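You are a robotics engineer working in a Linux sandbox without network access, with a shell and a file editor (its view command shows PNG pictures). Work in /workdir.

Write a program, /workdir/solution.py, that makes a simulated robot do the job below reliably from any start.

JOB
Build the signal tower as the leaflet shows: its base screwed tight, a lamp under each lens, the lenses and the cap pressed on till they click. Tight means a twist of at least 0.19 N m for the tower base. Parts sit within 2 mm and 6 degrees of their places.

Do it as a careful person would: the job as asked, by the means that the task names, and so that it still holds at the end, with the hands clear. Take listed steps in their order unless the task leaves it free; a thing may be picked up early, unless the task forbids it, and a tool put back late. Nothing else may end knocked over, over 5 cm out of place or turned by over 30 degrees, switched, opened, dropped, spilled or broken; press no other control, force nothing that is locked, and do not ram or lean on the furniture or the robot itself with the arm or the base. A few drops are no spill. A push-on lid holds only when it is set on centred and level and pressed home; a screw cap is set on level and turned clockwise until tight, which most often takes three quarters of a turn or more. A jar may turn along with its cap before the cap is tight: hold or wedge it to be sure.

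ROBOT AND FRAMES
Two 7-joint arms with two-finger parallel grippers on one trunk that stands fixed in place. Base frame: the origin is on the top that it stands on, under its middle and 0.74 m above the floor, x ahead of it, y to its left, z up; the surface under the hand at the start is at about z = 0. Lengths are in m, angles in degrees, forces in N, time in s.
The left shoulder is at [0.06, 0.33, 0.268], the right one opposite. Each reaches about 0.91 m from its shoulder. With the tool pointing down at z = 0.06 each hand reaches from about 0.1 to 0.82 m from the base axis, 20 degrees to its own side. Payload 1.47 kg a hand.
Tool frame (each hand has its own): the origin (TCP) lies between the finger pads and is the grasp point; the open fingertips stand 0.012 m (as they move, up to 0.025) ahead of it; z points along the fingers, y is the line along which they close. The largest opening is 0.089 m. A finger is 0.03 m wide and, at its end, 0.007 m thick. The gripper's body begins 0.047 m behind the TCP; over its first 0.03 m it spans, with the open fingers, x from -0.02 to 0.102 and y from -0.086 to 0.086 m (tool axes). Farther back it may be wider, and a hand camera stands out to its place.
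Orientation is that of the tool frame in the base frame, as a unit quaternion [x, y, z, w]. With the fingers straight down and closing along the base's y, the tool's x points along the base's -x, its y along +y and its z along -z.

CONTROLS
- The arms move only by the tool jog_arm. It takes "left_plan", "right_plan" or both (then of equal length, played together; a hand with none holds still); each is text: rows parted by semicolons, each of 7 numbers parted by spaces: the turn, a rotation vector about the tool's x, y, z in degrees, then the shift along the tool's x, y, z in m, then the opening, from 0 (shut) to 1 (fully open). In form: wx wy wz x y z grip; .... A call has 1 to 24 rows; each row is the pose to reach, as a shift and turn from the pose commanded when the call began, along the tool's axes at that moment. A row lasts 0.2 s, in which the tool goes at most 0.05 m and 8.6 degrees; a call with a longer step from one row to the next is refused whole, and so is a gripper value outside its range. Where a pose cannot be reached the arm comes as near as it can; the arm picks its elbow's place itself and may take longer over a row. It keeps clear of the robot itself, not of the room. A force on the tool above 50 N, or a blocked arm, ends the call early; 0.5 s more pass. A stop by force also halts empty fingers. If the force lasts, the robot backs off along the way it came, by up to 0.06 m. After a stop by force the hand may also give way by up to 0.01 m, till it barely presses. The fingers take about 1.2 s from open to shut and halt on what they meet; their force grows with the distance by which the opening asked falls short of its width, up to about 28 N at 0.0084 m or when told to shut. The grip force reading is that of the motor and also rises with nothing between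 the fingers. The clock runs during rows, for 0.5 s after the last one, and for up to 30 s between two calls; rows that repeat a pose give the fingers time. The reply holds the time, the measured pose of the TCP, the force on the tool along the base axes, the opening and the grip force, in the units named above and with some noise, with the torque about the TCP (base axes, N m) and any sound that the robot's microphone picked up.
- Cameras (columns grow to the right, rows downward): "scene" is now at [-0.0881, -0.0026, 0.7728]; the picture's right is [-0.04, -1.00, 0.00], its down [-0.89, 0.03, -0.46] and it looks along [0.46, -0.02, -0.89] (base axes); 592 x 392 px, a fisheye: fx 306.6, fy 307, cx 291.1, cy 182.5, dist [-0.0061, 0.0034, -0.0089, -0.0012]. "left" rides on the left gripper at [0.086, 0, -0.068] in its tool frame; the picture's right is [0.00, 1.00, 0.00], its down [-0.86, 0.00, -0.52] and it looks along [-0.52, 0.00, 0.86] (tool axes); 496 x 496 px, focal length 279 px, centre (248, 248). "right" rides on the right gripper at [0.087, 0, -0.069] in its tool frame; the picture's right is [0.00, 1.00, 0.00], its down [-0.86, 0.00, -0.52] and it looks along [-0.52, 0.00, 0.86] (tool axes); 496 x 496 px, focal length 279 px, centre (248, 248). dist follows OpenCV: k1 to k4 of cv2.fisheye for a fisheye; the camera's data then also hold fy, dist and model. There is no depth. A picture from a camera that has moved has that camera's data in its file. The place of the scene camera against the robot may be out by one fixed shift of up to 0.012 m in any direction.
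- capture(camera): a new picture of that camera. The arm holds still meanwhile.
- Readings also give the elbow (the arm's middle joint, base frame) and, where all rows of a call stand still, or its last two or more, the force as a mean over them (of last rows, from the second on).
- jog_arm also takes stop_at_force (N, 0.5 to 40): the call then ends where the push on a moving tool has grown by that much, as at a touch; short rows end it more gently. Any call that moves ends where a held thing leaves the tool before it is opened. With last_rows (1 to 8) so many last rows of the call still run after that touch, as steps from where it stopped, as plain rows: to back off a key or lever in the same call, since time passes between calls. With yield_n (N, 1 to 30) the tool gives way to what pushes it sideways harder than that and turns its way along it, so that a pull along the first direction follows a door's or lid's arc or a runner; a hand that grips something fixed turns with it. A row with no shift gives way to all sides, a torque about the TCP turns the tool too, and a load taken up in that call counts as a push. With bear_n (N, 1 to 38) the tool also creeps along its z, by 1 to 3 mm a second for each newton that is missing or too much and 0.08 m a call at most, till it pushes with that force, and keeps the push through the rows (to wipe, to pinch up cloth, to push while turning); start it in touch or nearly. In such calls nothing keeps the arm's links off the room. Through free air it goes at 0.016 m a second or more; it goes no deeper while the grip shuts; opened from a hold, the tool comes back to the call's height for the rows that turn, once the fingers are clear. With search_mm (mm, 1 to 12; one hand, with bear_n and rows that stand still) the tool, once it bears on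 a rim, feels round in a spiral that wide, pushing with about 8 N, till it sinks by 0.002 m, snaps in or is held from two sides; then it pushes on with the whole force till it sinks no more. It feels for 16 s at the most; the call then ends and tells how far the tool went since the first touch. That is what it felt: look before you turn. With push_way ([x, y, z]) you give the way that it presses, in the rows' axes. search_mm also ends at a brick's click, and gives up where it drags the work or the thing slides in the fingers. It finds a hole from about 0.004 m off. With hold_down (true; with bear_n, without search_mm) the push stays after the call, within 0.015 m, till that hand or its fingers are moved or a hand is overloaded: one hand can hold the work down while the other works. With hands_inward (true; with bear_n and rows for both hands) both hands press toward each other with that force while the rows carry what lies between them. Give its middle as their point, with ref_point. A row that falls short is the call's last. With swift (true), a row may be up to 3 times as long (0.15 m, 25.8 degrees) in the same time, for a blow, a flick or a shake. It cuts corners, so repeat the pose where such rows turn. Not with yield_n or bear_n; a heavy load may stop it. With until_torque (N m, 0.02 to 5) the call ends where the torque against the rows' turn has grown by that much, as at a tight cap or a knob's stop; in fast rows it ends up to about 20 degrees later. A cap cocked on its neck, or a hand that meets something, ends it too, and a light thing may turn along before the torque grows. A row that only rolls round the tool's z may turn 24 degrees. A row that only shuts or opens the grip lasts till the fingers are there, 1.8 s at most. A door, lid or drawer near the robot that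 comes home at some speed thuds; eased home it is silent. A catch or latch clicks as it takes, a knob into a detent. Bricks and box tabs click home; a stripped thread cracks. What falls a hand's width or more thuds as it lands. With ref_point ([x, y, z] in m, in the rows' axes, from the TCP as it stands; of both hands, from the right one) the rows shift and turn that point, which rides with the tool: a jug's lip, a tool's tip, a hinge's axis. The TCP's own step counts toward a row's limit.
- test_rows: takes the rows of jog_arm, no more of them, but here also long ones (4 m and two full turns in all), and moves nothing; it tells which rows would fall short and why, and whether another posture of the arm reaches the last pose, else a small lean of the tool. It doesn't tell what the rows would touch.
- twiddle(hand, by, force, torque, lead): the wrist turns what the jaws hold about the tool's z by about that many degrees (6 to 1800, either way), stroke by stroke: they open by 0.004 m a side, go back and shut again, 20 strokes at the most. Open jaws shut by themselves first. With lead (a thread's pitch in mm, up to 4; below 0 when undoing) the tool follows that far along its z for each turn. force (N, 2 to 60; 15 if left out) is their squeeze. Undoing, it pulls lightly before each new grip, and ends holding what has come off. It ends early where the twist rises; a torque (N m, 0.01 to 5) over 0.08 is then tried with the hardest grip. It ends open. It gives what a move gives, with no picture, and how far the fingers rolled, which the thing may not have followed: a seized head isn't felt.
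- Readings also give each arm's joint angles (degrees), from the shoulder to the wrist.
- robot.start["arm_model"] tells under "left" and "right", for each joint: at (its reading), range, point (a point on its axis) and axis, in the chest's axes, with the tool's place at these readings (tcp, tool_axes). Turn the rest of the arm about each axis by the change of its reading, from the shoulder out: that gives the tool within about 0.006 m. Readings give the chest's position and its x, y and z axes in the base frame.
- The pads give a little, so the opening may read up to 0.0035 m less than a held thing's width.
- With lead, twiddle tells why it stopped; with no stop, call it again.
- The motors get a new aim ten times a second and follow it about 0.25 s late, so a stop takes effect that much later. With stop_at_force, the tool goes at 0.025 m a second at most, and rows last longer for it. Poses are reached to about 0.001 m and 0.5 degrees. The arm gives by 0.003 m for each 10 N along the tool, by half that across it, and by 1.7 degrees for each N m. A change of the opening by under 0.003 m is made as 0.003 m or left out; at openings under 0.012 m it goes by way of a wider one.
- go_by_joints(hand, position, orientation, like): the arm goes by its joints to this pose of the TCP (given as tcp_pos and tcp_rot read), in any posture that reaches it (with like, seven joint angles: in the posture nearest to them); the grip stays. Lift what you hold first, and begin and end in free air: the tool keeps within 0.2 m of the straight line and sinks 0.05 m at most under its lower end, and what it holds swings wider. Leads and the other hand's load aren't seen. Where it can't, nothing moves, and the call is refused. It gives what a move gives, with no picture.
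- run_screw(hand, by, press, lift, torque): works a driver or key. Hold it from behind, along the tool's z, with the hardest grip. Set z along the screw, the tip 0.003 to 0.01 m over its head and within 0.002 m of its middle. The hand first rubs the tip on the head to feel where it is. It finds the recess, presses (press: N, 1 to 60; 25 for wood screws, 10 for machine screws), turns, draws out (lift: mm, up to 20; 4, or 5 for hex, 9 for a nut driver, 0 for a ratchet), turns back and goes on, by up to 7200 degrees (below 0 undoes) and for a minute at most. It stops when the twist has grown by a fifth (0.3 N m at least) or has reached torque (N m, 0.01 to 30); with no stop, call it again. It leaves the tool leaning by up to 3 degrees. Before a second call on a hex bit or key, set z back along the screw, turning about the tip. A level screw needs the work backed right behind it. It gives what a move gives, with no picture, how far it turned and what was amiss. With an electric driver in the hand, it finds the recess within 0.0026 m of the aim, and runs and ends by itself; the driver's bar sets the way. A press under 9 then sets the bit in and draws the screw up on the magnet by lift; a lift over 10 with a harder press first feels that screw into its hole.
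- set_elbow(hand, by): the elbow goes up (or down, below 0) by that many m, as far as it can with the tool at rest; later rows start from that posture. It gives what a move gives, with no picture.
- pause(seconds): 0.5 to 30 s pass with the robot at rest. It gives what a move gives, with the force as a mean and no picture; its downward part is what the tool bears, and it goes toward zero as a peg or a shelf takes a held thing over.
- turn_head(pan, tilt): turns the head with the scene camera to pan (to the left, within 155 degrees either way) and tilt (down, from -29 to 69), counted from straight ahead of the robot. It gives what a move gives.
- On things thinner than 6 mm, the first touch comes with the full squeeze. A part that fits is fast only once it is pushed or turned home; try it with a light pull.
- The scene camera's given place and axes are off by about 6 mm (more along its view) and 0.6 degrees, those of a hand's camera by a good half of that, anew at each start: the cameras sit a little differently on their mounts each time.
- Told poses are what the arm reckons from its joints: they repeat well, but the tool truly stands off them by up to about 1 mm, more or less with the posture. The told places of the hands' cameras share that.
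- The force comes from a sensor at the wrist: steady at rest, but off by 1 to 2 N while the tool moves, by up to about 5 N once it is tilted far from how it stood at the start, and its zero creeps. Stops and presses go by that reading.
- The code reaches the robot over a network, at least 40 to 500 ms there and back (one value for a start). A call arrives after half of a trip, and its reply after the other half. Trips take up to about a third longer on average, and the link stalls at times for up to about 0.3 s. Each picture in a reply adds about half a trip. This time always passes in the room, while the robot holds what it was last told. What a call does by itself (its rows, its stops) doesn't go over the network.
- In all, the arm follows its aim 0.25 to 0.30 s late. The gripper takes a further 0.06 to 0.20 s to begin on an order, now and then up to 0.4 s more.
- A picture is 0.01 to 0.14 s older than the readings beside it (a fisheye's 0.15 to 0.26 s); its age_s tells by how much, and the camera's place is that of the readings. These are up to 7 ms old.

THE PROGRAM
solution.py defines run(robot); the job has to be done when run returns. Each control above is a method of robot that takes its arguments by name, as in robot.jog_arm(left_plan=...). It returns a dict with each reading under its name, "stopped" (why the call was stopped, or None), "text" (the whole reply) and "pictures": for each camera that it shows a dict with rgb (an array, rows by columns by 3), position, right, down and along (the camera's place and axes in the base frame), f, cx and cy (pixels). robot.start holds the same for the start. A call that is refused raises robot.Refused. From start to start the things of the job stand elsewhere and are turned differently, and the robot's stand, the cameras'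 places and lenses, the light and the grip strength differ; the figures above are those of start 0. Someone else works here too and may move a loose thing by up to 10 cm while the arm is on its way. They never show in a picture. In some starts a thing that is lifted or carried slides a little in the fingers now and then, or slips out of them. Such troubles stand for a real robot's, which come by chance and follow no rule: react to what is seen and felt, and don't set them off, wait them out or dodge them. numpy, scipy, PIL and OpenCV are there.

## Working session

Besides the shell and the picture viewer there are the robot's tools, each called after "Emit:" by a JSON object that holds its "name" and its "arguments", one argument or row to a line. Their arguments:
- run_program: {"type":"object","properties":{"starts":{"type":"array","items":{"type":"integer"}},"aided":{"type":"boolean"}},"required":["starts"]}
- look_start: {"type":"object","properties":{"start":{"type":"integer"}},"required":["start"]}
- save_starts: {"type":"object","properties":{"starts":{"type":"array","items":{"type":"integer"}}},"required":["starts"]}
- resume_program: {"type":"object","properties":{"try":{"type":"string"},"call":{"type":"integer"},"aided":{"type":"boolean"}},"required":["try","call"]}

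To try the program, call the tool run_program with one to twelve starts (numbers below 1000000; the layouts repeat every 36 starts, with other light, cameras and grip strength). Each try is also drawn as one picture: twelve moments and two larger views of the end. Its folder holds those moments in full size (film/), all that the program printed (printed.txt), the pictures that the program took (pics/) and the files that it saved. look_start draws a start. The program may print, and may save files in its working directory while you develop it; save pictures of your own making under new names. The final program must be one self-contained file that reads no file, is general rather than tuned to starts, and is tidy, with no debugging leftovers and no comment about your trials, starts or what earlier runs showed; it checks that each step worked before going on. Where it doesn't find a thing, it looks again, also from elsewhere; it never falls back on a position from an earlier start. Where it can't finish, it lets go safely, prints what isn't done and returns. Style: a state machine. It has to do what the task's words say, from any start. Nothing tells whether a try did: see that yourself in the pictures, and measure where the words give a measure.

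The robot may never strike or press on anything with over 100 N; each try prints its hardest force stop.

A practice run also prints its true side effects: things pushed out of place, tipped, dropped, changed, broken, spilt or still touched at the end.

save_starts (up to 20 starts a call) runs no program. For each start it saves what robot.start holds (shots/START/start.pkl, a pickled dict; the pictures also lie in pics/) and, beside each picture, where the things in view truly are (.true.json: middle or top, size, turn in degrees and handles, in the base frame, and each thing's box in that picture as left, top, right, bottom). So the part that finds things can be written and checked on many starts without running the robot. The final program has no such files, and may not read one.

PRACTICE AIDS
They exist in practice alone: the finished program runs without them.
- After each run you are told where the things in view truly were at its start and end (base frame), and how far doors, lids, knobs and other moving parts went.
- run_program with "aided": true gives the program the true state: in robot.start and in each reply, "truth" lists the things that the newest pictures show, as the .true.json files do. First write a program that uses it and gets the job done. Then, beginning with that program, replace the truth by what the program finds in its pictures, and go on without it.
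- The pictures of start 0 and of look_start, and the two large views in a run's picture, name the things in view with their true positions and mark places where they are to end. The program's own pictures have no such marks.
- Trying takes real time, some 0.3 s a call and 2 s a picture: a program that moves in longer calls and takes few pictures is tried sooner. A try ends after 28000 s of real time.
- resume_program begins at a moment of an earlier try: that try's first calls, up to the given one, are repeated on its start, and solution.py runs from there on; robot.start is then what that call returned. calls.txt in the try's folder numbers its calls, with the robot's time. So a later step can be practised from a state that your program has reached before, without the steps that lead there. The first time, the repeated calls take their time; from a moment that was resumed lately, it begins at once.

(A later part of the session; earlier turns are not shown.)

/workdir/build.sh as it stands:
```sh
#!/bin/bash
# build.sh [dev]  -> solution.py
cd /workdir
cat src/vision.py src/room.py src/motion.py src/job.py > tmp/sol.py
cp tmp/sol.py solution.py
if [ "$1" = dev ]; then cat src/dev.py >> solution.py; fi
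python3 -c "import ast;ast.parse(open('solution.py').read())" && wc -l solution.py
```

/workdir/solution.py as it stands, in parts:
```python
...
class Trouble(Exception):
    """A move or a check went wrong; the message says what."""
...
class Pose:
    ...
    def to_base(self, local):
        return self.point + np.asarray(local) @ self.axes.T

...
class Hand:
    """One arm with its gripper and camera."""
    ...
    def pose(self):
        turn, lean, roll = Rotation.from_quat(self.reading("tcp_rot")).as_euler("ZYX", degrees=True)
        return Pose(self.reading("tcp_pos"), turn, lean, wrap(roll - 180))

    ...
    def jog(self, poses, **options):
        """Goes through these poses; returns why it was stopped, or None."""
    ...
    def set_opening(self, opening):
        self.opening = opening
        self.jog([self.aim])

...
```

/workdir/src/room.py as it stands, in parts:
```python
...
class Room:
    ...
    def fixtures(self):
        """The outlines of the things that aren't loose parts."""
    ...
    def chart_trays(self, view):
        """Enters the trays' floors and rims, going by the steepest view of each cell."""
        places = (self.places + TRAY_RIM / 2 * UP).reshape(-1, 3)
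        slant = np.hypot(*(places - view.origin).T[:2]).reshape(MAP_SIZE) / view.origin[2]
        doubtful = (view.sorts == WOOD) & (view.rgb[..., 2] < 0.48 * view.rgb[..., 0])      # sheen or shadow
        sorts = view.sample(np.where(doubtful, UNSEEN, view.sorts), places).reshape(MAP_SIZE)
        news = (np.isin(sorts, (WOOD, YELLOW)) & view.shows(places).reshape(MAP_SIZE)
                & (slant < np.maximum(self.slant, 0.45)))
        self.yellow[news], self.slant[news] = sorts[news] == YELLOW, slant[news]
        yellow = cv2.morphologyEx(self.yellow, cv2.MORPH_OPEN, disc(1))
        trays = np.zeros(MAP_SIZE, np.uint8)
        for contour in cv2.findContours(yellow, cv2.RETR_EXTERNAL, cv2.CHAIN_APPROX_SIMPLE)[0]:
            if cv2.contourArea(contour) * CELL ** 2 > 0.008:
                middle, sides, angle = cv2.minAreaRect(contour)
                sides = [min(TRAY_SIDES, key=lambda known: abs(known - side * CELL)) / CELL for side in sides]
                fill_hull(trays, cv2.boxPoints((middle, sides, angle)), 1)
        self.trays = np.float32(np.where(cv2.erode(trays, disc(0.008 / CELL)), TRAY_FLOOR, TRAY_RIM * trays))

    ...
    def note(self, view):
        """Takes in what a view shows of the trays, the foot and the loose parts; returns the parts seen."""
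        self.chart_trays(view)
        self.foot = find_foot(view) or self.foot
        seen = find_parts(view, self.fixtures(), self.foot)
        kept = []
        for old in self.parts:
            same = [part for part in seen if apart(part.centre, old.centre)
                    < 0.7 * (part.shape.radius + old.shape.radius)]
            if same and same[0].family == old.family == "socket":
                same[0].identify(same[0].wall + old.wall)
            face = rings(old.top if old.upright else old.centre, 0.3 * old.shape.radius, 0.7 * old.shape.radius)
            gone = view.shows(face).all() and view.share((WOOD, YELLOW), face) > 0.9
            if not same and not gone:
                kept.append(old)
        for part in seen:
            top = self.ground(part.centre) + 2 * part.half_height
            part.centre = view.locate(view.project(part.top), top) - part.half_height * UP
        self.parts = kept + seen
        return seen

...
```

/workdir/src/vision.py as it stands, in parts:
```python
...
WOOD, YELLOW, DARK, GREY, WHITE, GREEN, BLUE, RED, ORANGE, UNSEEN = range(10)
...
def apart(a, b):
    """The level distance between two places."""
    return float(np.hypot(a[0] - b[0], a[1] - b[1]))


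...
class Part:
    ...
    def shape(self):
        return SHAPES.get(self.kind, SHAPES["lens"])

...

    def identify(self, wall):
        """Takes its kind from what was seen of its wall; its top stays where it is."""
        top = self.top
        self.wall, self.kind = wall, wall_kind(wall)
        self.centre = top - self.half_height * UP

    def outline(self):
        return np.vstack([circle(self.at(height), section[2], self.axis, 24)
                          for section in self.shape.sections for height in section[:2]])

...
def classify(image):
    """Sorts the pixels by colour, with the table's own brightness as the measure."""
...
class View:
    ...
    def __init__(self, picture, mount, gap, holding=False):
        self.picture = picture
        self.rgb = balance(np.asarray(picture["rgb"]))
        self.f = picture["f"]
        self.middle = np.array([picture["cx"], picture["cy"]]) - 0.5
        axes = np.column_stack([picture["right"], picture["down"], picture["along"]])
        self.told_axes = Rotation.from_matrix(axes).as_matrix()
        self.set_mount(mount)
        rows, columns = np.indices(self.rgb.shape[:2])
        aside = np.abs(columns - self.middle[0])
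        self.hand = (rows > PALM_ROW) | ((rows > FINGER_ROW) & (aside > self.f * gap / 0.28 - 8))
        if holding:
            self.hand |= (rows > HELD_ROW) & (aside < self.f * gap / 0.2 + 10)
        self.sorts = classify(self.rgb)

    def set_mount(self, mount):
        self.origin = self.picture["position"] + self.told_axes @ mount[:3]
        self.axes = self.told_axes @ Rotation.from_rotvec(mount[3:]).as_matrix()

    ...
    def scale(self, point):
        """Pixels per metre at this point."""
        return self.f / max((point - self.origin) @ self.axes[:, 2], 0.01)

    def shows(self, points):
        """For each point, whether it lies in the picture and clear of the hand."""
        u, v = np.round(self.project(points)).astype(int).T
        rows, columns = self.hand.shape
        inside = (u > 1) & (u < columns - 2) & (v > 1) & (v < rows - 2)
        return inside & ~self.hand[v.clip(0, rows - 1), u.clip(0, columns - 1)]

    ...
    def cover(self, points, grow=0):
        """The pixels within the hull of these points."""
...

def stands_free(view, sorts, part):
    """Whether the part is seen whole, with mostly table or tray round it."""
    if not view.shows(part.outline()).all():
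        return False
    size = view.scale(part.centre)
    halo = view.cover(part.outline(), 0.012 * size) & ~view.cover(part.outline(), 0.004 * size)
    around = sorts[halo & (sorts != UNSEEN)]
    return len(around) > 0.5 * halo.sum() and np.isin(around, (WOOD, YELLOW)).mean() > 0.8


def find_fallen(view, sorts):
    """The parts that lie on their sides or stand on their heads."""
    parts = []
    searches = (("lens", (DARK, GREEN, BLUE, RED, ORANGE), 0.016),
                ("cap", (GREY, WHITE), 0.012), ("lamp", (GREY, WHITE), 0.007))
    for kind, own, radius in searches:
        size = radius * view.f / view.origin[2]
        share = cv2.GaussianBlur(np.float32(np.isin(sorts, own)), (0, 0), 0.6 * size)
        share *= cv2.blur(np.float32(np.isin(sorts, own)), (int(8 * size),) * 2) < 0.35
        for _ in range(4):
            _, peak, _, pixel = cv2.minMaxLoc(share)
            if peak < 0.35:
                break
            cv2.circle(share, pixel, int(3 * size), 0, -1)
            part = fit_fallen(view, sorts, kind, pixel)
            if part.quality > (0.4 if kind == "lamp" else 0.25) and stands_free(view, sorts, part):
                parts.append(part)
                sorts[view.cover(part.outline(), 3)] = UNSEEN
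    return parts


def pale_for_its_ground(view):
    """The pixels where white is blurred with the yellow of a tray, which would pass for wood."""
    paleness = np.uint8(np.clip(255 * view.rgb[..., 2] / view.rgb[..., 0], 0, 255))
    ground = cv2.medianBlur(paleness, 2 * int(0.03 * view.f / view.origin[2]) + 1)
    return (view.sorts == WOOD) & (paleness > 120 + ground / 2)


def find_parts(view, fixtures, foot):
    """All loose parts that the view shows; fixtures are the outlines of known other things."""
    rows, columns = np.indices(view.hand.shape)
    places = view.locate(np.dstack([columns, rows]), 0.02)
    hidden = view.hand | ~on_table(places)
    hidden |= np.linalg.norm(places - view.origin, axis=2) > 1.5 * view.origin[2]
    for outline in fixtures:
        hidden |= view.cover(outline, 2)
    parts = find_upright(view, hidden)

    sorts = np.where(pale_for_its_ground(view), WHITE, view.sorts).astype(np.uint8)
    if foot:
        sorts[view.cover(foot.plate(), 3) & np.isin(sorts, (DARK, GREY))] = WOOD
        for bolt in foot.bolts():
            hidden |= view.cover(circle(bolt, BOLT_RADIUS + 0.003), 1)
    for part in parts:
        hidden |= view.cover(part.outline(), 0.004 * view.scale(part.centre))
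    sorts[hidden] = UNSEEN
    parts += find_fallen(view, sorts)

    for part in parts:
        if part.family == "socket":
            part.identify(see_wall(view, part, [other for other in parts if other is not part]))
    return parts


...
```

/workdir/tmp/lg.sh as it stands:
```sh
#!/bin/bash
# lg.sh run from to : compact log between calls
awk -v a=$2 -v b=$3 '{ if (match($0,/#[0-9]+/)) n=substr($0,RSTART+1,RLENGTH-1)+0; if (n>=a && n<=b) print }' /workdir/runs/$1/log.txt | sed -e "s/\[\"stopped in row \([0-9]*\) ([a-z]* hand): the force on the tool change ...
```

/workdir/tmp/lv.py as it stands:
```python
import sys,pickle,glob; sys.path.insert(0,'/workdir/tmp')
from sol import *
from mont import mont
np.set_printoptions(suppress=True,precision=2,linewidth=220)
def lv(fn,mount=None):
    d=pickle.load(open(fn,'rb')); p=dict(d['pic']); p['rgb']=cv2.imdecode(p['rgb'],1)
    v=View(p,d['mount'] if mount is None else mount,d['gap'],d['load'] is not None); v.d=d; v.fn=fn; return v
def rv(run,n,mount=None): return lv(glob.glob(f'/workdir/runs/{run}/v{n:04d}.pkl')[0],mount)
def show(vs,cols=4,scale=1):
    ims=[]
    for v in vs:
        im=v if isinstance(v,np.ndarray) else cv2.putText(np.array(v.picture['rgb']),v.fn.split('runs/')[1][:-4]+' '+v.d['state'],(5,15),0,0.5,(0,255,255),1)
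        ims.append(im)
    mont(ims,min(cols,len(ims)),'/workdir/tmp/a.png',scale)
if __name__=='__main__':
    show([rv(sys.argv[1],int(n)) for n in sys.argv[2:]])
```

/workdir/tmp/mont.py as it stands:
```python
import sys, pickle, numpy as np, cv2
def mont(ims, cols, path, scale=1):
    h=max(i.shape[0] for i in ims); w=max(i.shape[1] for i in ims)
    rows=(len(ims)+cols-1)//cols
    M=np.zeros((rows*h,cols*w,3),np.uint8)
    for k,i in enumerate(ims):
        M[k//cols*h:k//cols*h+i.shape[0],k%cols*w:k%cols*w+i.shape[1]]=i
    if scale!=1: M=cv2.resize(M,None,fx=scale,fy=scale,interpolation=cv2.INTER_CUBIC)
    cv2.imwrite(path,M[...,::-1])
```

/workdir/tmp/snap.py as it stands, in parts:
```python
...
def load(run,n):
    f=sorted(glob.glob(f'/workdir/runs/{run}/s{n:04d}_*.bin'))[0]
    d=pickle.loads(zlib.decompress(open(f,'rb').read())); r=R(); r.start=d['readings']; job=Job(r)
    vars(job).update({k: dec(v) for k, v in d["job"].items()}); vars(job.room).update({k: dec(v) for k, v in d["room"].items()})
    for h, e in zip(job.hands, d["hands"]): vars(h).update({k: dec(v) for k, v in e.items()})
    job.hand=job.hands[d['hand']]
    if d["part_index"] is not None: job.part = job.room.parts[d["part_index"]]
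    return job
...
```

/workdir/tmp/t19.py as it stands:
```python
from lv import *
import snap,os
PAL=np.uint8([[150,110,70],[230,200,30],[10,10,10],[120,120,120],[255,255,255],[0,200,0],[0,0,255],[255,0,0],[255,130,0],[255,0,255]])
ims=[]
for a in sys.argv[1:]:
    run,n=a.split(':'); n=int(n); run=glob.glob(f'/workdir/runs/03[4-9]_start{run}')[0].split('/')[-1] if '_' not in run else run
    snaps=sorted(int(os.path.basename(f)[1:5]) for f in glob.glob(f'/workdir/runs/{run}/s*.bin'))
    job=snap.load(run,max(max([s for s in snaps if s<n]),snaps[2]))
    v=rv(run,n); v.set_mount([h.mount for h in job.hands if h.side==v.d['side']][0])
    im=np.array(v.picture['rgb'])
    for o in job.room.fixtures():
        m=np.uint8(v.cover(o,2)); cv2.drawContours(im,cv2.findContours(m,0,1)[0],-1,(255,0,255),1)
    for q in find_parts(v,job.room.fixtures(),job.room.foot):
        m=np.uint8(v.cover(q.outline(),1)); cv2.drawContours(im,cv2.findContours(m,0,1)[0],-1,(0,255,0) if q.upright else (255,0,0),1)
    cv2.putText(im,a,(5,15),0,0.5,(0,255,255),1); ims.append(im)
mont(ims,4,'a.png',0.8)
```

View /workdir/tmp/a.png

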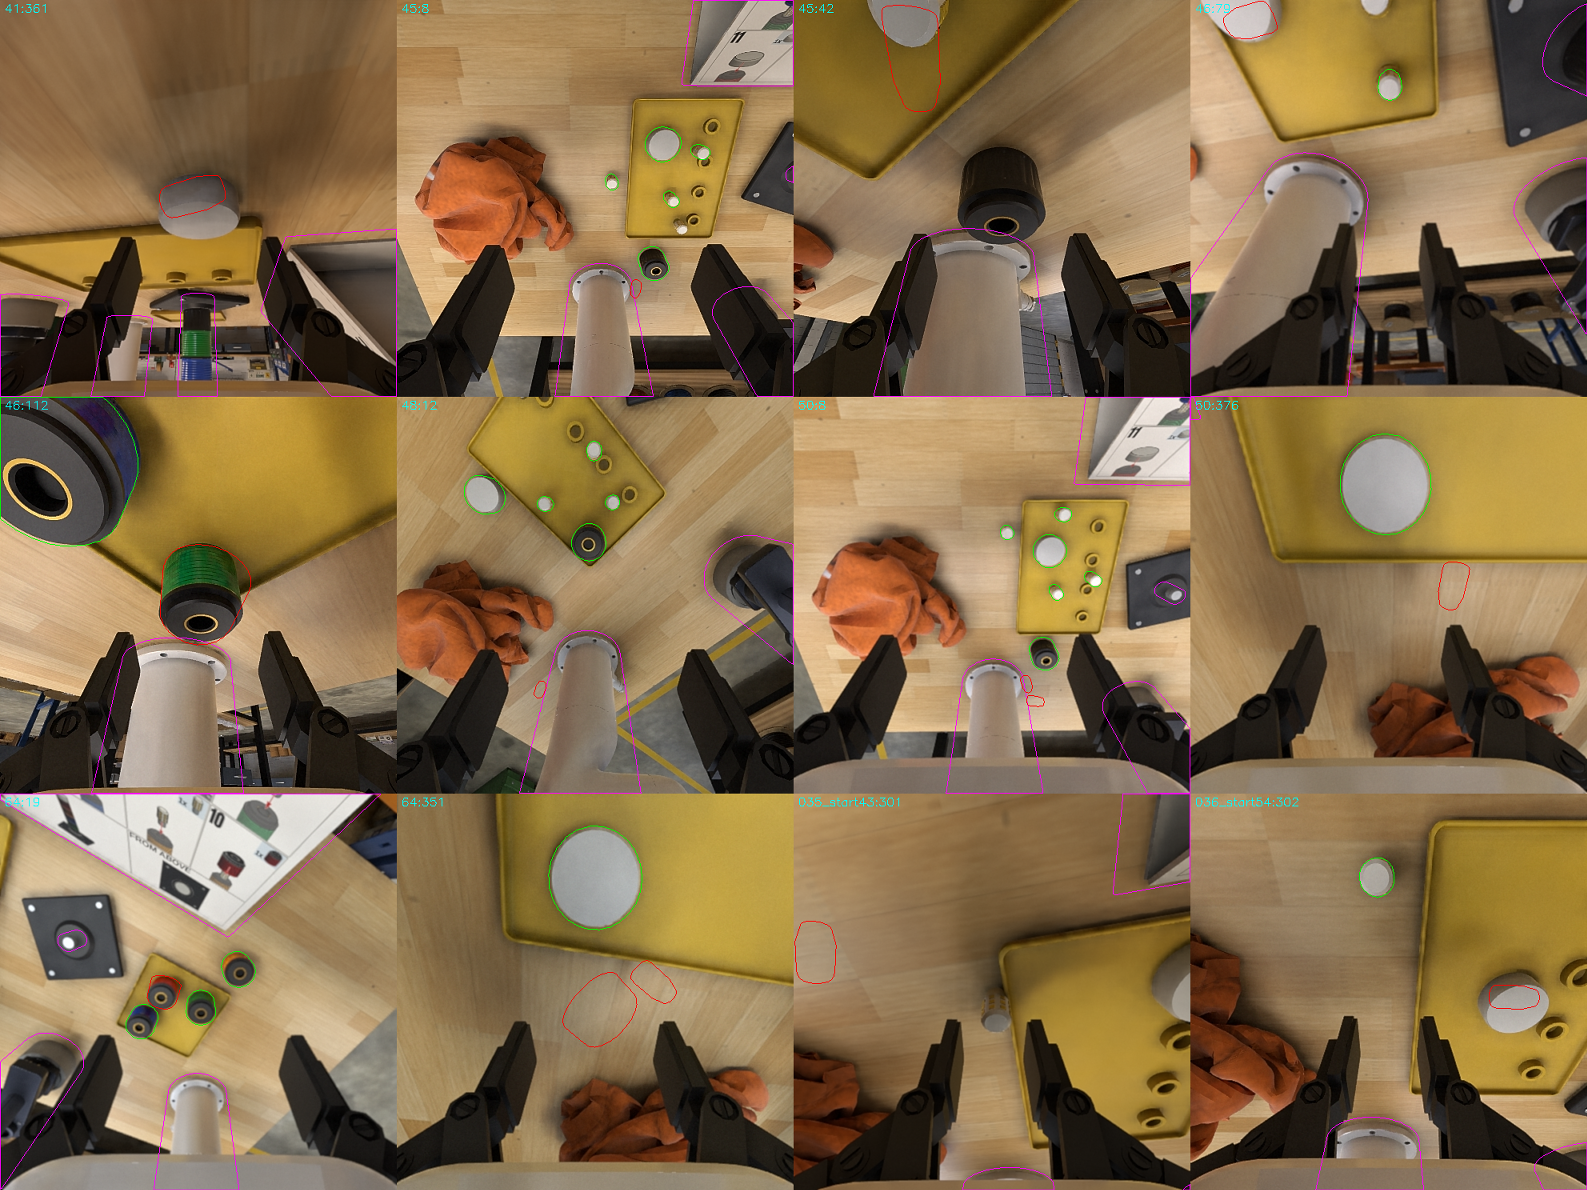

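```bash
cd /workdir && python3 - <<'E'
s=open('src/vision.py').read()
old=s[s.index('def stands_free'):s.index('def find_fallen')]
new='''def stands_out(view, sorts, part):
    """Whether the part is seen whole and is no sheen, with mostly table or tray round it."""
    if not view.shows(part.outline()).all():
        return False
    size, body = view.scale(part.centre), view.cover(part.outline())
    halo = view.cover(part.outline(), 0.012 * size) & ~view.cover(part.outline(), 0.004 * size)
    around = halo & (sorts != UNSEEN)
    if around.sum() <= 0.5 * halo.sum() or np.isin(sorts[around], (WOOD, YELLOW)).mean() < 0.8:
        return False
    return part.family == "socket" or view.paleness[body].mean() > np.median(view.paleness[around]) + 0.1


'''
s=s.replace(old,new).replace('and stands_free(view','and stands_out(view')
old=s[s.index('def pale_for_its_ground'):s.index('def find_parts')]
new='''def blurred_white(view):
    """The pixels where white is blurred with the yellow of a tray, which would pass for wood."""
    ground = cv2.medianBlur(np.uint8(200 * view.paleness), 2 * int(0.03 * view.f / view.origin[2]) + 1) / 200
    return (view.sorts == WOOD) & (view.paleness > 0.47 + ground / 2)


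'''
s=s.replace(old,new).replace('pale_for_its_ground(view)','blurred_white(view)')
s=s.replace('''        self.sorts = classify(self.rgb)
''','''        self.sorts = classify(self.rgb)
        self.paleness = np.minimum(self.rgb[..., 2] / self.rgb[..., 0], 1.0)
''')
open('src/vision.py','w').write(s)
s=open('src/room.py').read()
s=s.replace('(view.rgb[..., 2] < 0.48 * view.rgb[..., 0])      # sheen or shadow','(view.paleness < 0.48)        # sheen or shadow')
s=s.replace('''        seen = find_parts(view, self.fixtures(), self.foot)
        kept = []
        for old in self.parts:
            same = [part for part in seen if apart(part.centre, old.centre)
                    < 0.7 * (part.shape.radius + old.shape.radius)]
''','''        seen = [part for part in find_parts(view, self.fixtures(), self.foot)
                if part.upright or not any(old.upright and part.overlaps(old) for old in self.parts)]
        kept = []
        for old in self.parts:
            same = [part for part in seen if part.overlaps(old)]
''')
open('src/room.py','w').write(s)
s=open('src/vision.py').read()
s=s.replace('''    def identify(self, wall):''','''    def overlaps(self, other):
        return apart(self.centre, other.centre) < 0.7 * (self.shape.radius + other.shape.radius)

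    def identify(self, wall):''')
open('src/vision.py','w').write(s)
E
./build.sh dev; cd tmp; export OMP_NUM_THREADS=1; cat > t20.py <<'E'
from lv import *
import snap,os,sol
o=sol.stands_out
def so(view,sorts,part):
    size, body = view.scale(part.centre), view.cover(part.outline())
    halo = view.cover(part.outline(), 0.012 * size) & ~view.cover(part.outline(), 0.004 * size)
    around = halo & (sorts != UNSEEN); r=o(view,sorts,part)
    if around.sum()>0.5*halo.sum() and np.isin(sorts[around], (WOOD, YELLOW)).mean() >= 0.8: print('  ',part.kind,np.round(part.centre[:2]*1000),'%.2f'%part.quality,'contrast %.3f'%(view.paleness[body].mean()-np.median(view.paleness[around])),r,end='')
    return r
sol.stands_out=so
for a in sys.argv[1:]:
    run,n=a.split(':'); n=int(n); run=glob.glob(f'/workdir/runs/03[4-9]_start{run}')[0].split('/')[-1] if '_' not in run else run
    snaps=sorted(int(os.path.basename(f)[1:5]) for f in glob.glob(f'/workdir/runs/{run}/s*.bin'))
    job=snap.load(run,max(max([s for s in snaps if s<n]),snaps[2]))
    v=rv(run,n); v.set_mount([h.mount for h in job.hands if h.side==v.d['side']][0])
    print(a,end=''); find_parts(v,job.room.fixtures(),job.room.foot); print()
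E
python3 t20.py 45:8 48:12 50:8 50:376 64:351 035_start43:301 2:6 2:8 2:12 4:8 4:10 4:12 22:6 22:8 22:10 32:6 32:8 32:12 35:8 35:10 35:12 036_start62:220 036_start62:309 035_start39:232
```

```text
1794 solution.py
45:8   lamp [ 70. 254.] 1.42 contrast 0.028 False
48:12   lamp [ 82. 457.] 0.53 contrast 0.019 False
50:8   lamp [ 69. 255.] 1.14 contrast 0.030 False   lamp [ 19. 231.] 1.10 contrast 0.013 False
50:376   lamp [316. 304.] 0.97 contrast 0.032 False
64:351   cap [324. 369.] 0.34 contrast 0.020 False
035_start43:301   cap [465. 390.] 0.45 contrast 0.085 False   cap [397. 164.] 0.26 contrast 0.407 False   cap [460. 386.] 0.40 contrast 0.081 False   lamp [399. 178.] 1.63 contrast 0.493 False   lamp [377. 294.] 0.86 contrast 0.139 False   lamp [461. 392.] 1.90 contrast 0.067 False
2:6   lamp [321. 385.] 1.00 contrast 0.200 True
2:8   lens [220. 460.] 0.58 contrast -0.225 False   lamp [321. 386.] 0.89 contrast 0.094 False   lamp [321. 386.] 0.89 contrast 0.094 False
2:12   lamp [321. 395.] 0.85 contrast 0.166 True
4:8   lamp [416. 334.] 0.92 contrast 0.146 True
4:10   lamp [412. 341.] 0.85 contrast 0.110 True
4:12   lens [351. 444.] 0.82 contrast -0.320 False   lamp [418. 341.] 0.97 contrast 0.183 True
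22:6   lamp [389. 330.] 0.96 contrast 0.180 True
22:8   lamp [388. 330.] 0.88 contrast 0.138 True
22:10   lamp [384. 336.] 0.84 contrast 0.113 True
32:6   lamp [350. 329.] 0.95 contrast 0.206 True
32:8   lamp [350. 328.] 0.88 contrast 0.100 True   lamp [ 70. 252.] 1.10 contrast 0.031 False
32:12   lens [352. 453.] 0.92 contrast -0.312 False   lamp [351. 340.] 0.61 contrast 0.151 True
35:8   lamp [404. 331.] 0.98 contrast 0.157 True
35:10   lamp [403. 340.] 1.00 contrast 0.129 True
35:12   lens [349. 454.] 0.83 contrast -0.332 False   lens [148. 208.] 0.43 contrast 0.098 True   lamp [405. 339.] 0.98 contrast 0.190 True
036_start62:220   cap [363. 239.] 0.44 contrast 0.536 False   cap [361. 243.] 0.43 contrast 0.482 False   lamp [261. 261.] 0.89 contrast 0.363 True
036_start62:309   lamp [257. 266.] 1.01 contrast 0.303 True
035_start39:232   cap [311. 308.] 0.69 contrast 0.268 False   lamp [291. 211.] 0.80 contrast 0.331 True
```

```bash
cd /workdir && sed -i 's/np.median(view.paleness\[around\]) + 0.1$/np.median(view.paleness[around]) + 0.06/' src/vision.py && cat > tmp/chaos.py <<'E'

# ---- chaos: drop parts on purpose, to practise the recovery
_follow, _rng, _dropped = Hand.follow, None, set()
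def follow(h, poses):
    global _rng
    spy = h.robot; job = spy.job
    if _rng is None: _rng = np.random.default_rng(int(abs(spy.start["left_tcp_pos"][0] * 1e5 + spy.start["right_tcp_pos"][1] * 1e6)) + CHAOS_SEED)
    n = len(job.room.tower)
    if h.load is not None and spy.state in ("CARRY", "SEAT") and (n, spy.state) not in _dropped and len(poses) > 1:
        _dropped.add((n, spy.state))
        if _rng.random() < (CHAOS_P if spy.state == "CARRY" else CHAOS_P / 4):
            _dropped.add((n, "SEAT"))
            k = int(_rng.integers(1, len(poses) + 1))
            h.jog(poses[:k]); c = h.pose.to_base(h.load.centre)
            h.set_opening(h.gap + 0.012); h.set_opening(0.0)
            raise Trouble(f"CHAOS dropped {h.load.kind} at {np.round(c * 1000)}")
    return _follow(h, poses)
Hand.follow = follow
E
cat > chaos.sh <<'E'
#!/bin/bash
# chaos.sh P SEED : dev build that drops parts on purpose
cd /workdir; ./build.sh dev; echo "CHAOS_P, CHAOS_SEED = $1, $2" >> solution.py; cat tmp/chaos.py >> solution.py
E
chmod +x chaos.sh; ./chaos.sh 0.45 1
```

```text
1794 solution.py
```

Emit:
{"name": "run_program", "arguments": {
  "starts": [0,1,3,5,6,7],
  "aided": true
}}

```text
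start 0: the program ran to its end; ended at 1104 s after 478 calls; force stops 10, the hardest at 86 N; side effects: none; picture: runs/038_start0/film.png
truly, at the start (base frame, m): weighted tower foot middle [0.337, -0.044, 0.017], turned -162.0 degrees; plug-in lamp middle [0.237, 0.108, 0.02], turned -90.0 degrees; plug-in lamp middle [0.279, 0.094, 0.02], turned -110.0 degrees; plug-in lamp middle [0.421, 0.224, 0.02], turned 151.0 degrees; plug-in lamp middle [0.293, 0.216, 0.02], turned 57.0 degrees; tower base middle [0.233, 0.191, 0.024], turned -155.0 degrees; green lens middle [0.414, -0.286, 0.022], turned 57.0 degrees; blue lens middle [0.25, -0.229, 0.026], turned 90.0 degrees; orange lens middle [0.321, -0.251, 0.026], turned 10.0 degrees; red lens middle [0.25, -0.311, 0.026], turned 90.0 degrees; tower cap middle [0.344, 0.105, 0.016], turned -103.0 degrees; signal tower leaflet middle [0.564, -0.045, 0.133], turned -90.0 degrees; box of wood screws middle [0.733, 0.076, 0.17], turned -91.0 degrees; lamp tray middle [0.321, 0.15, 0.007], turned -90.0 degrees; lens tray middle [0.291, -0.27, 0.006], turned -90.0 degrees; box of terminals middle [0.748, -0.219, 0.215], turned -90.0 degrees
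truly, at the end (base frame, m): weighted tower foot middle [0.336, -0.044, 0.017], turned -162.0 degrees; plug-in lamp middle [0.249, 0.093, 0.017], turned 42.0 degrees; tower base middle [0.336, -0.044, 0.04], turned 172.0 degrees; green lens middle [0.336, -0.044, 0.077], turned 123.0 degrees; blue lens middle [0.336, -0.044, 0.116], turned 170.0 degrees; orange lens middle [0.336, -0.044, 0.154], turned 23.0 degrees; red lens middle [0.25, -0.311, 0.026], turned 90.0 degrees; tower cap middle [0.343, 0.105, 0.016], turned -103.0 degrees; orange work t-shirt middle [0.273, 0.469, 0.04], its own corners (two of the hem, then the upper outer ends) [[0.151, 0.472, 0.002], [0.282, 0.481, 0.002], [0.175, 0.356, 0.009], [0.187, 0.533, 0.001]], the middle of its top edge [0.388, 0.443, 0.005], 14% lying open; lens tray middle [0.291, -0.27, 0.006], turned -90.0 degrees; lamp tray middle [0.32, 0.15, 0.007], turned -90.0 degrees
#89 SEAT 1: CHAOS dropped lamp at [336. -45.  97.]
#181 CARRY 3: CHAOS dropped lamp at [300.  20. 134.]
#365 APPROACH 7: the left arm was stopped: stopped in row 10 (left hand): the force on the tool passed its limit at 50 N (the readings are from after the stop)
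#376 APPROACH 7: the left arm was stopped: stopped in row 11 (left hand): the force on the tool passed its limit at 86 N (the readings are from after the stop)
#387 APPROACH 7: the left arm was stopped: stopped in row 11 (left hand): the force on the tool passed its limit at 59 N (the readings are from after the stop)
#399 APPROACH 7: the left arm was stopped: stopped in row 11 (left hand): the force on the tool passed its limit at 60 N (the readings are from after the stop)
#411 APPROACH 7: the left arm was stopped: stopped in row 11 (left hand): the force on the tool passed its limit at 78 N (the readings are from after the stop)
#423 APPROACH 7: the left arm was stopped: stopped in row 10 (left hand): the force on the tool passed its limit at 50 N (the readings are from after the stop)
#434 APPROACH 7: the left arm was stopped: stopped in row 11 (left hand): the force on the tool passed its limit at 50 N (the readings are from after the stop)
#445 APPROACH 7: the left arm was stopped: stopped in row 11 (left hand): the force on the tool passed its limit at 77 N (the readings are from after the stop)
#456 APPROACH 7: the left arm was stopped: stopped in row 11 (left hand): the force on the tool passed its limit at 60 N (the readings are from after the stop)
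#467 APPROACH 7: the left arm was stopped: stopped in row 11 (left hand): the force on the tool passed its limit at 59 N (the readings are from after the stop)
Not done: lamp, red, cap (the left arm was stopped: stopped in row 11 (left hand): the force on the tool passed its limit at 59 N (the readings are from after the stop)).
calls 478 time 1103.6

start 1: the program ran to its end; ended at 1011 s after 533 calls; force stops 0; side effects: none; picture: runs/038_start1/film.png
truly, at the start (base frame, m): weighted tower foot middle [0.222, -0.068, 0.017], turned 62.0 degrees; plug-in lamp middle [0.208, 0.115, 0.02], turned -90.0 degrees; plug-in lamp middle [0.349, 0.108, 0.02], turned -90.0 degrees; plug-in lamp middle [0.405, 0.108, 0.02], turned -90.0 degrees; tower base middle [0.242, 0.175, 0.024], turned 7.0 degrees; green lens middle [0.332, -0.311, 0.026], turned 90.0 degrees; blue lens middle [0.25, -0.229, 0.026], turned 90.0 degrees; orange lens middle [0.431, -0.339, 0.022], turned -156.0 degrees; red lens middle [0.25, -0.311, 0.026], turned 90.0 degrees; tower cap middle [0.423, 0.265, 0.01], turned -104.0 degrees; signal tower leaflet middle [0.561, -0.06, 0.133], turned -90.0 degrees; lamp tray middle [0.321, 0.15, 0.007], turned -90.0 degrees; box of wood screws middle [0.733, 0.076, 0.17], turned -91.0 degrees; box of terminals middle [0.748, -0.219, 0.215], turned -90.0 degrees; lens tray middle [0.291, -0.27, 0.006], turned -90.0 degrees; box of terminals middle [0.748, -0.217, 0.165], turned -91.0 degrees
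truly, at the end (base frame, m): weighted tower foot middle [0.222, -0.068, 0.017], turned 62.0 degrees; tower base middle [0.222, -0.068, 0.04], turned -48.0 degrees; green lens middle [0.222, -0.068, 0.076], turned 130.0 degrees; blue lens middle [0.222, -0.068, 0.114], turned 90.0 degrees; orange lens middle [0.222, -0.068, 0.152], turned -94.0 degrees; red lens middle [0.222, -0.068, 0.191], turned 107.0 degrees; tower cap middle [0.222, -0.068, 0.217], turned -108.0 degrees; orange work t-shirt middle [0.273, 0.469, 0.04], its own corners (two of the hem, then the upper outer ends) [[0.151, 0.472, 0.002], [0.282, 0.481, 0.002], [0.175, 0.356, 0.009], [0.187, 0.533, 0.001]], the middle of its top edge [0.388, 0.443, 0.005], 14% lying open; lens tray middle [0.291, -0.27, 0.006], turned -90.0 degrees; lamp tray middle [0.319, 0.153, 0.007], turned -90.0 degrees
#49 CARRY 0: CHAOS dropped base at [223.  18. 130.]
#115 CARRY 1: CHAOS dropped lamp at [208. 115.  46.]
#202 CARRY 3: CHAOS dropped lamp at [304.  79.  70.]
#389 CARRY 7: CHAOS dropped lamp at [205. 119.  51.]
#478 CARRY 9: CHAOS dropped cap at [348. 169. 122.]
The tower is built.
calls 533 time 1011.4

start 3: the program ran to its end; ended at 771 s after 380 calls; force stops 0; side effects: none; picture: runs/038_start3/film.png
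truly, at the start (base frame, m): weighted tower foot middle [0.25, -0.013, 0.017], turned -98.0 degrees; plug-in lamp middle [0.383, 0.198, 0.02], turned -52.0 degrees; plug-in lamp middle [0.385, 0.243, 0.02], turned -101.0 degrees; plug-in lamp middle [0.26, 0.18, 0.02], turned 47.0 degrees; plug-in lamp middle [0.377, 0.297, 0.016], turned 133.0 degrees; tower base middle [0.266, 0.236, 0.024], turned 90.0 degrees; green lens middle [0.43, -0.251, 0.022], turned 86.0 degrees; blue lens middle [0.25, -0.179, 0.026], turned 90.0 degrees; orange lens middle [0.343, -0.265, 0.026], turned 163.0 degrees; red lens middle [0.25, -0.261, 0.026], turned 90.0 degrees; tower cap middle [0.306, 0.311, 0.01], turned 174.0 degrees; signal tower leaflet middle [0.569, -0.073, 0.133], turned -90.0 degrees; lamp tray middle [0.321, 0.2, 0.007], turned -90.0 degrees; lens tray middle [0.291, -0.22, 0.006], turned -90.0 degrees; box of terminals middle [0.748, -0.169, 0.215], turned -90.0 degrees; box of crimp lugs middle [0.738, -0.015, 0.2], turned -91.0 degrees
truly, at the end (base frame, m): weighted tower foot middle [0.25, -0.012, 0.017], turned -98.0 degrees; plug-in lamp middle [0.218, 0.088, 0.009], turned 115.0 degrees; plug-in lamp middle [0.227, 0.04, 0.023], turned 114.0 degrees; tower base middle [0.25, -0.012, 0.04], turned 71.0 degrees; green lens middle [0.25, -0.012, 0.076], turned 75.0 degrees; blue lens middle [0.25, -0.012, 0.114], turned 92.0 degrees; orange lens middle [0.343, -0.265, 0.026], turned 163.0 degrees; red lens middle [0.25, -0.261, 0.026], turned 90.0 degrees; tower cap middle [0.306, 0.311, 0.01], turned 174.0 degrees; orange work t-shirt middle [0.273, 0.519, 0.04], its own corners (two of the hem, then the upper outer ends) [[0.151, 0.522, 0.002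], [0.282, 0.531, 0.002], [0.175, 0.406, 0.009], [0.187, 0.583, 0.001]], the middle of its top edge [0.388, 0.493, 0.005], 14% lying open; lens tray middle [0.291, -0.22, 0.006], turned -90.0 degrees; lamp tray middle [0.321, 0.2, 0.007], turned -90.0 degrees
#91 CARRY 1: CHAOS dropped lamp at [243. 100.  84.]
#245 CARRY 5: CHAOS dropped lamp at [193.  34. 173.]
#261 GRIP 5: the fingers met something over the lamp
#275 GRIP 5: the fingers met something over the lamp
#288 GRIP 5: the fingers met something over the lamp
#302 GRIP 5: the fingers met something over the lamp
#316 GRIP 5: the fingers met something over the lamp
#330 GRIP 5: the fingers met something over the lamp
#343 GRIP 5: the fingers met something over the lamp
#356 GRIP 5: the fingers met something over the lamp
#369 GRIP 5: the fingers met something over the lamp
Not done: lamp, orange, lamp, red, cap (the fingers met something over the lamp).
calls 380 time 771.2

start 5: the program ran to its end; ended at 1204 s after 553 calls; force stops 0; side effects: none; picture: runs/038_start5/film.png
truly, at the start (base frame, m): weighted tower foot middle [0.343, -0.016, 0.017], turned 141.0 degrees; plug-in lamp middle [0.209, 0.161, 0.02], turned 123.0 degrees; plug-in lamp middle [0.364, 0.227, 0.02], turned -35.0 degrees; plug-in lamp middle [0.426, 0.261, 0.02], turned 178.0 degrees; plug-in lamp middle [0.405, 0.158, 0.02], turned -90.0 degrees; tower base middle [0.238, 0.249, 0.024], turned -65.0 degrees; green lens middle [0.332, -0.261, 0.026], turned 90.0 degrees; blue lens middle [0.243, -0.196, 0.026], turned 0.0 degrees; orange lens middle [0.483, -0.275, 0.022], turned 103.0 degrees; red lens middle [0.235, -0.267, 0.026], turned -26.0 degrees; tower cap middle [0.405, 0.311, 0.01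], turned 96.0 degrees; signal tower leaflet middle [0.57, 0.011, 0.133], turned -90.0 degrees; lamp tray middle [0.321, 0.2, 0.007], turned -90.0 degrees; box of wood screws middle [0.733, 0.126, 0.17], turned -91.0 degrees; lens tray middle [0.291, -0.22, 0.006], turned -90.0 degrees; box of terminals middle [0.748, 0.265, 0.165], turned -89.0 degrees
truly, at the end (base frame, m): weighted tower foot middle [0.343, -0.015, 0.017], turned 141.0 degrees; tower base middle [0.343, -0.015, 0.04], turned -59.0 degrees; green lens middle [0.343, -0.015, 0.076], turned 110.0 degrees; blue lens middle [0.343, -0.015, 0.114], turned -134.0 degrees; orange lens middle [0.343, -0.015, 0.152], turned -101.0 degrees; red lens middle [0.343, -0.015, 0.191], turned -17.0 degrees; tower cap middle [0.343, -0.015, 0.217], turned 117.0 degrees; orange work t-shirt middle [0.273, 0.519, 0.04], its own corners (two of the hem, then the upper outer ends) [[0.151, 0.522, 0.002], [0.282, 0.531, 0.002], [0.175, 0.406, 0.009], [0.188, 0.583, 0.001]], the middle of its top edge [0.388, 0.493, 0.005], 14% lying open; lens tray middle [0.29, -0.22, 0.006], turned -90.0 degrees; lamp tray middle [0.321, 0.2, 0.007], turned -90.0 degrees
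#177 CARRY 4: CHAOS dropped blue at [ 265. -162.   93.]
#194 GRIP 4: the fingers missed the blue, or caught something with it
#284 CARRY 5: CHAOS dropped lamp at [278.  22. 173.]
#329 CARRY 6: CHAOS dropped orange at [278. -51. 204.]
#352 TURN_OVER 6: the left arm fell short
The tower is built.
calls 553 time 1203.6

start 6: the program ran to its end; ended at 720 s after 358 calls; force stops 0; side effects: none; picture: runs/038_start6/film.png
truly, at the start (base frame, m): weighted tower foot middle [0.215, 0.008, 0.017], turned 79.0 degrees; plug-in lamp middle [0.232, 0.204, 0.02], turned 89.0 degrees; plug-in lamp middle [0.319, 0.17, 0.02], turned 115.0 degrees; plug-in lamp middle [0.36, 0.31, 0.016], turned -82.0 degrees; plug-in lamp middle [0.343, 0.232, 0.02], turned -123.0 degrees; tower base middle [0.268, 0.257, 0.024], turned -109.0 degrees; green lens middle [0.415, -0.221, 0.022], turned -160.0 degrees; blue lens middle [0.25, -0.179, 0.026], turned 90.0 degrees; orange lens middle [0.332, -0.179, 0.026], turned 90.0 degrees; red lens middle [0.291, -0.254, 0.026], turned -29.0 degrees; tower cap middle [0.399, 0.251, 0.014], turned 91.0 degrees; box of terminals middle [0.748, 0.265, 0.165], turned -89.0 degrees; box of crimp lugs middle [0.738, 0.417, 0.16], turned -91.0 degrees; lamp tray middle [0.321, 0.2, 0.007], turned -90.0 degrees; signal tower leaflet middle [0.564, 0.002, 0.133], turned -91.0 degrees; box of wood screws middle [0.733, 0.126, 0.17], turned -91.0 degrees
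truly, at the end (base frame, m): weighted tower foot middle [0.214, 0.008, 0.017], turned 80.0 degrees; plug-in lamp middle [0.318, 0.169, 0.02], turned 110.0 degrees; plug-in lamp middle [0.36, 0.31, 0.016], turned -82.0 degrees; plug-in lamp middle [0.215, 0.008, 0.104], turned -173.0 degrees; tower base middle [0.214, 0.008, 0.04], turned 166.0 degrees; green lens middle [0.214, 0.008, 0.076], turned -159.0 degrees; blue lens middle [0.168, -0.301, 0.025], turned -3.0 degrees; orange lens middle [0.332, -0.179, 0.026], turned 90.0 degrees; red lens middle [0.291, -0.254, 0.026], turned -29.0 degrees; tower cap middle [0.399, 0.251, 0.014], turned 91.0 degrees; orange work t-shirt middle [0.273, 0.519, 0.04], its own corners (two of the hem, then the upper outer ends) [[0.151, 0.522, 0.002], [0.282, 0.531, 0.002], [0.175, 0.406, 0.009], [0.187, 0.583, 0.001]], the middle of its top edge [0.388, 0.493, 0.005], 14% lying open; lens tray middle [0.291, -0.22, 0.006], turned -90.0 degrees; lamp tray middle [0.321, 0.2, 0.007], turned -90.0 degrees
#49 CARRY 0: CHAOS dropped base at [255. 234.  74.]
#110 CARRY 1: CHAOS dropped lamp at [318. 170.  45.]
#236 CARRY 4: CHAOS dropped blue at [182. -75. 148.]
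#254 APPROACH 4: the right arm fell short
#265 APPROACH 4: the right arm fell short
#277 APPROACH 4: the right arm fell short
#289 APPROACH 4: the right arm fell short
#301 APPROACH 4: the right arm fell short
#312 APPROACH 4: the right arm fell short
#323 APPROACH 4: the right arm fell short
#335 APPROACH 4: the right arm fell short
#347 APPROACH 4: the right arm fell short
Not done: blue, lamp, orange, lamp, red, cap (the right arm fell short).
calls 358 time 719.7

start 7: the program ran to its end; ended at 1624 s after 740 calls; force stops 0; side effects: none; picture: runs/038_start7/film.png
truly, at the start (base frame, m): weighted tower foot middle [0.216, 0.0, 0.017], turned 166.0 degrees; plug-in lamp middle [0.254, 0.188, 0.02], turned -93.0 degrees; plug-in lamp middle [0.308, 0.177, 0.02], turned -37.0 degrees; plug-in lamp middle [0.407, 0.292, 0.016], turned 98.0 degrees; plug-in lamp middle [0.415, 0.233, 0.02], turned -111.0 degrees; tower base middle [0.143, 0.232, 0.02], turned -92.0 degrees; green lens middle [0.431, -0.286, 0.022], turned -83.0 degrees; blue lens middle [0.25, -0.179, 0.026], turned 90.0 degrees; orange lens middle [0.332, -0.179, 0.026], turned 90.0 degrees; red lens middle [0.25, -0.261, 0.026], turned 90.0 degrees; tower cap middle [0.403, 0.162, 0.016], turned -4.0 degrees; signal tower leaflet middle [0.561, -0.01, 0.133], turned -90.0 degrees; lens tray middle [0.291, -0.22, 0.006], turned -90.0 degrees; lamp tray middle [0.321, 0.2, 0.007], turned -90.0 degrees; box of terminals middle [0.748, -0.169, 0.215], turned -90.0 degrees; box of crimp lugs middle [0.738, -0.015, 0.2], turned -91.0 degrees
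truly, at the end (base frame, m): weighted tower foot middle [0.216, 0.0, 0.017], turned 166.0 degrees; plug-in lamp middle [0.034, 0.047, 0.009], turned -152.0 degrees; tower base middle [0.216, 0.0, 0.04], turned -97.0 degrees; green lens middle [0.216, 0.0, 0.076], turned 22.0 degrees; blue lens middle [0.216, 0.0, 0.114], turned 17.0 degrees; orange lens middle [0.216, 0.0, 0.152], turned 98.0 degrees; red lens middle [0.25, -0.261, 0.026], turned 90.0 degrees; tower cap middle [0.403, 0.162, 0.016], turned -4.0 degrees; orange work t-shirt middle [0.273, 0.519, 0.04], its own corners (two of the hem, then the upper outer ends) [[0.151, 0.522, 0.002], [0.282, 0.531, 0.002], [0.175, 0.406, 0.009], [0.187, 0.583, 0.001]], the middle of its top edge [0.388, 0.493, 0.005], 14% lying open; lens tray middle [0.291, -0.22, 0.006], turned -90.0 degrees; lamp tray middle [0.321, 0.2, 0.007], turned -90.0 degrees
#119 CARRY 2: CHAOS dropped green at [ 368. -231.   88.]
#184 SEAT 3: CHAOS dropped lamp at [197.  15. 134.]
#229 CARRY 4: CHAOS dropped blue at [ 214. -120.  112.]
#379 GRIP 4: the fingers missed the blue, or caught something with it
#395 GRIP 4: the fingers missed the blue, or caught something with it
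#412 GRIP 4: the fingers missed the blue, or caught something with it
#428 GRIP 4: the fingers missed the blue, or caught something with it
#444 GRIP 4: the fingers missed the blue, or caught something with it
#641 APPROACH 7: the right arm fell short
#651 APPROACH 7: the right arm was stopped: stopped in row 19 (right hand): the arm was blocked (arm near the robot's body)
#662 APPROACH 7: the right arm fell short
#673 APPROACH 7: the right arm fell short
#684 APPROACH 7: the right arm fell short
#696 APPROACH 7: the right arm fell short
#705 APPROACH 7: the right arm was stopped: stopped in row 20 (right hand): the arm was blocked (arm near the robot's body)
#716 APPROACH 7: the right arm fell short
#725 APPROACH 7: the right arm was stopped: stopped in row 19 (right hand): the arm was blocked (arm near the robot's body)
#737 APPROACH 7: the right arm fell short
Not done: lamp, red, cap (the right arm fell short).
calls 740 time 1624.3
```

```bash
cd /workdir && tmp/lg.sh 038_start0 352 380 330; cd tmp; python3 lv.py 038_start0 $(ls ../runs/038_start0 | grep '^v03[5-7]' | sed 's/v0*//; s/.pkl//' | head -8)
```

```text
 #352 t796 jog r r3 p[336.3 -44.5 198.9] y30 l-0 F[-0.2 -0.1 18.7] Tz0.03 g0.0 
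 #353 t798 jog r r3 p[336.4 -44.5 198.8] y30 l-0 F[-0.7 -0.5 20.3] Tz0.04 g0.0 
 #354 t800 jog r r3 p[336.3 -44.4 198.8] y30 l-0 F[-0.8 -0.8 22. ] Tz0.03 g0.0 
 #355 t801 jog r r3 p[336.5 -44.6 198.8] y30 l-1 F[-1.6 -0.7 25.3] Tz0.02 g0.0 
 #356 t804 jog r r10 p[336.5 -44.5 198.9] y30 l-0 F[0.1 0. 0.7] Tz0.03 g0.0 [34, -12, 11, 134, 3, 57, 14] 
 #357 t805 jog r r3 p[336.3 -44.6 208.4] y30 l-0 F[-0.2 -0.4 0.1] Tz0.02 g0.0 
== INSPECT orange #357
 #358 t807 jog r r5 p[337.4 -44.5 231.1] y30 l0 F[-0.2 -0.3 0.1] Tz0.03 g75.5 
 #359 look right foot[336, -43, 17]y-162 lamp[337, -44, 142] orange[336, -43, 152]
 #360 t810 jog r r7 p[272.5 -81.2 235.3] y30 l0 F[-0.1 0. 0.2] Tz0.03 g75.5 [38, -29, 10, 142, 6, 66, 15] 
 #361 look right foot[336, -43, 17]y-162 lamp[337, -44, 142] orange[336, -43, 152]
 found ('orange', array([337. , -43.3, 152.5])) axis [337. -44.3 0. ] -> CHOOSE
== CHOOSE lamp #361
== APPROACH lamp #361
 #362 t816 jog r r16 p[ 300.3 -400.5 339.7] y-0 l-0 F[-0.2 -0.2 0.3] Tz0.03 g75.5 [15, -49, -19, 135, -14, 92, 2] 
 #363 t821 jog l r17 p[199.9 157.9 83.2] y-52 l-0 F[-0.3 -0.3 -0.6] Tz0.00 g33.9 [169, 90, -109, 169, 72, 93, -53] 
 #364 look left
 #365 t825 jog l r13 p[258.7 78. 159.8] y-56 l30 F[-1.3 0. 1.3] Tz-0.13 g33.9 [133, 56, -97, 123, 37, 99, -44] ['stops so far: 1, the hardest at 50 N', 'stopped in row 10 (left hand): the force on the tool passed its limit at 50 N (the readings are from after the stop); the commanded pose is now the measured one']
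!! TROUBLE the left arm was stopped: stopped in row 10 (left hand): the force on the tool passed its limit at 50 N (the readings are from after the stop)
== RECOVER lamp #365
 #366 t827 jog l r3 p[258.6 78. 160. ] y-56 l30 F[-0.6 0.5 0.9] Tz-0.06 g33.9 ['stops so far: 1, the hardest at 50 N']
 #367 t828 jog l r1 p[258.5 78. 160.2] y-56 l30 F[0.4 0. 0.5] Tz0.02 g49.9 ['stops so far: 1, the hardest at 50 N']
 #368 t831 jog l r7 p[259.4 77.5 359.9] y-56 l30 F[ 0.5 -0.7 -0.3] Tz0.00 g49.9 [130, 46, -111, 97, 22, 123, -44] ['stops so far: 1, the hardest at 50 N']
 #369 t834 go_ l r1 p[299.4 400.3 340.3] y0 l-0 F[ 0.3 -0.2 -0.5] Tz0.00 g49.9 [23, -51, -23, 134, -18, 94, 7] ['stops so far: 1, the hardest at 50 N']
== INSPECT lamp #369
 #370 t840 jog l r20 p[337.9 -44.6 253.6] y-0 l0 F[ 0.1 -0.3 -0.3] Tz0.01 g75.2 [38, -1, 16, 114, 0, 67, 53] ['stops so far: 1, the hardest at 50 N']
 #371 look left foot[336, -43, 17]y-162 orange[336, -44, 152]
 #372 t843 jog l r7 p[263.2 -44.2 258.3] y0 l-0 F[ 0.2 -0.1 -0.5] Tz0.00 g75.2 [41, -10, 20, 122, 4, 68, 58] ['stops so far: 1, the hardest at 50 N']
 #373 look left foot[336, -43, 17]y-162 orange[336, -44, 152]
 found ('orange', array([336.6, -44.8, 152.4])) axis [337. -44.3 0. ] -> CHOOSE
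== CHOOSE lamp #373
== APPROACH lamp #373
 #374 t848 jog l r13 p[207.7 152.1 83.5] y-56 l-0 F[ 0.1 -0.3 -0.4] Tz0.00 g33.9 [50, -36, 1, 174, 1, 41, -6] ['stops so far: 1, the hardest at 50 N']
 #375 look left
 #376 t853 jog l r13 p[269. 64.9 132.4] y-56 l15 F[-2.1 5.5 1.3] Tz0.11 g33.9 [47, -5, 5, 138, 0, 63, -4] ['heard: pop', 'stops so far: 2, the hardest at 86 N', 'stopped in row 11 (left hand): the force on the tool passed its limit at 86 N (the readings are from after the stop); the commanded pose is now the measured one']
!! TROUBLE the left arm was stopped: stopped in row 11 (left hand): the force on the tool passed its limit at 86 N (the readings are from after the stop)
== RECOVER lamp #376
 #377 t854 jog l r3 p[270.3 61.9 147.1] y-56 l20 F[0. 0.3 5. ] Tz0.03 g33.9 ['stops so far: 2, the hardest at 86 N']
 #378 t856 jog l r1 p[270.2 61.8 146.8] y-56 l20 F[ 0.4 -0.2 -0.1] Tz0.02 g49.9 ['stops so far: 2, the hardest at 86 N']
 #379 t859 jog l r8 p[280.6 44.8 371.2] y-56 l21 F[ 0.7 -0.6 -1.3] Tz0.01 g49.9 [46, -4, 7, 96, -1, 109, -4] ['stops so far: 2, the hardest at 86 N']
 #380 t862 go_ l r1 p[301. 399.4 340.5] y-0 l0 F[ 0.1 -0.1 -0.4] Tz0.00 g49.9 [23, -50, -23, 134, -17, 94, 6] ['stops so far: 2, the hardest at 86 N']
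== INSPECT lamp #380
```

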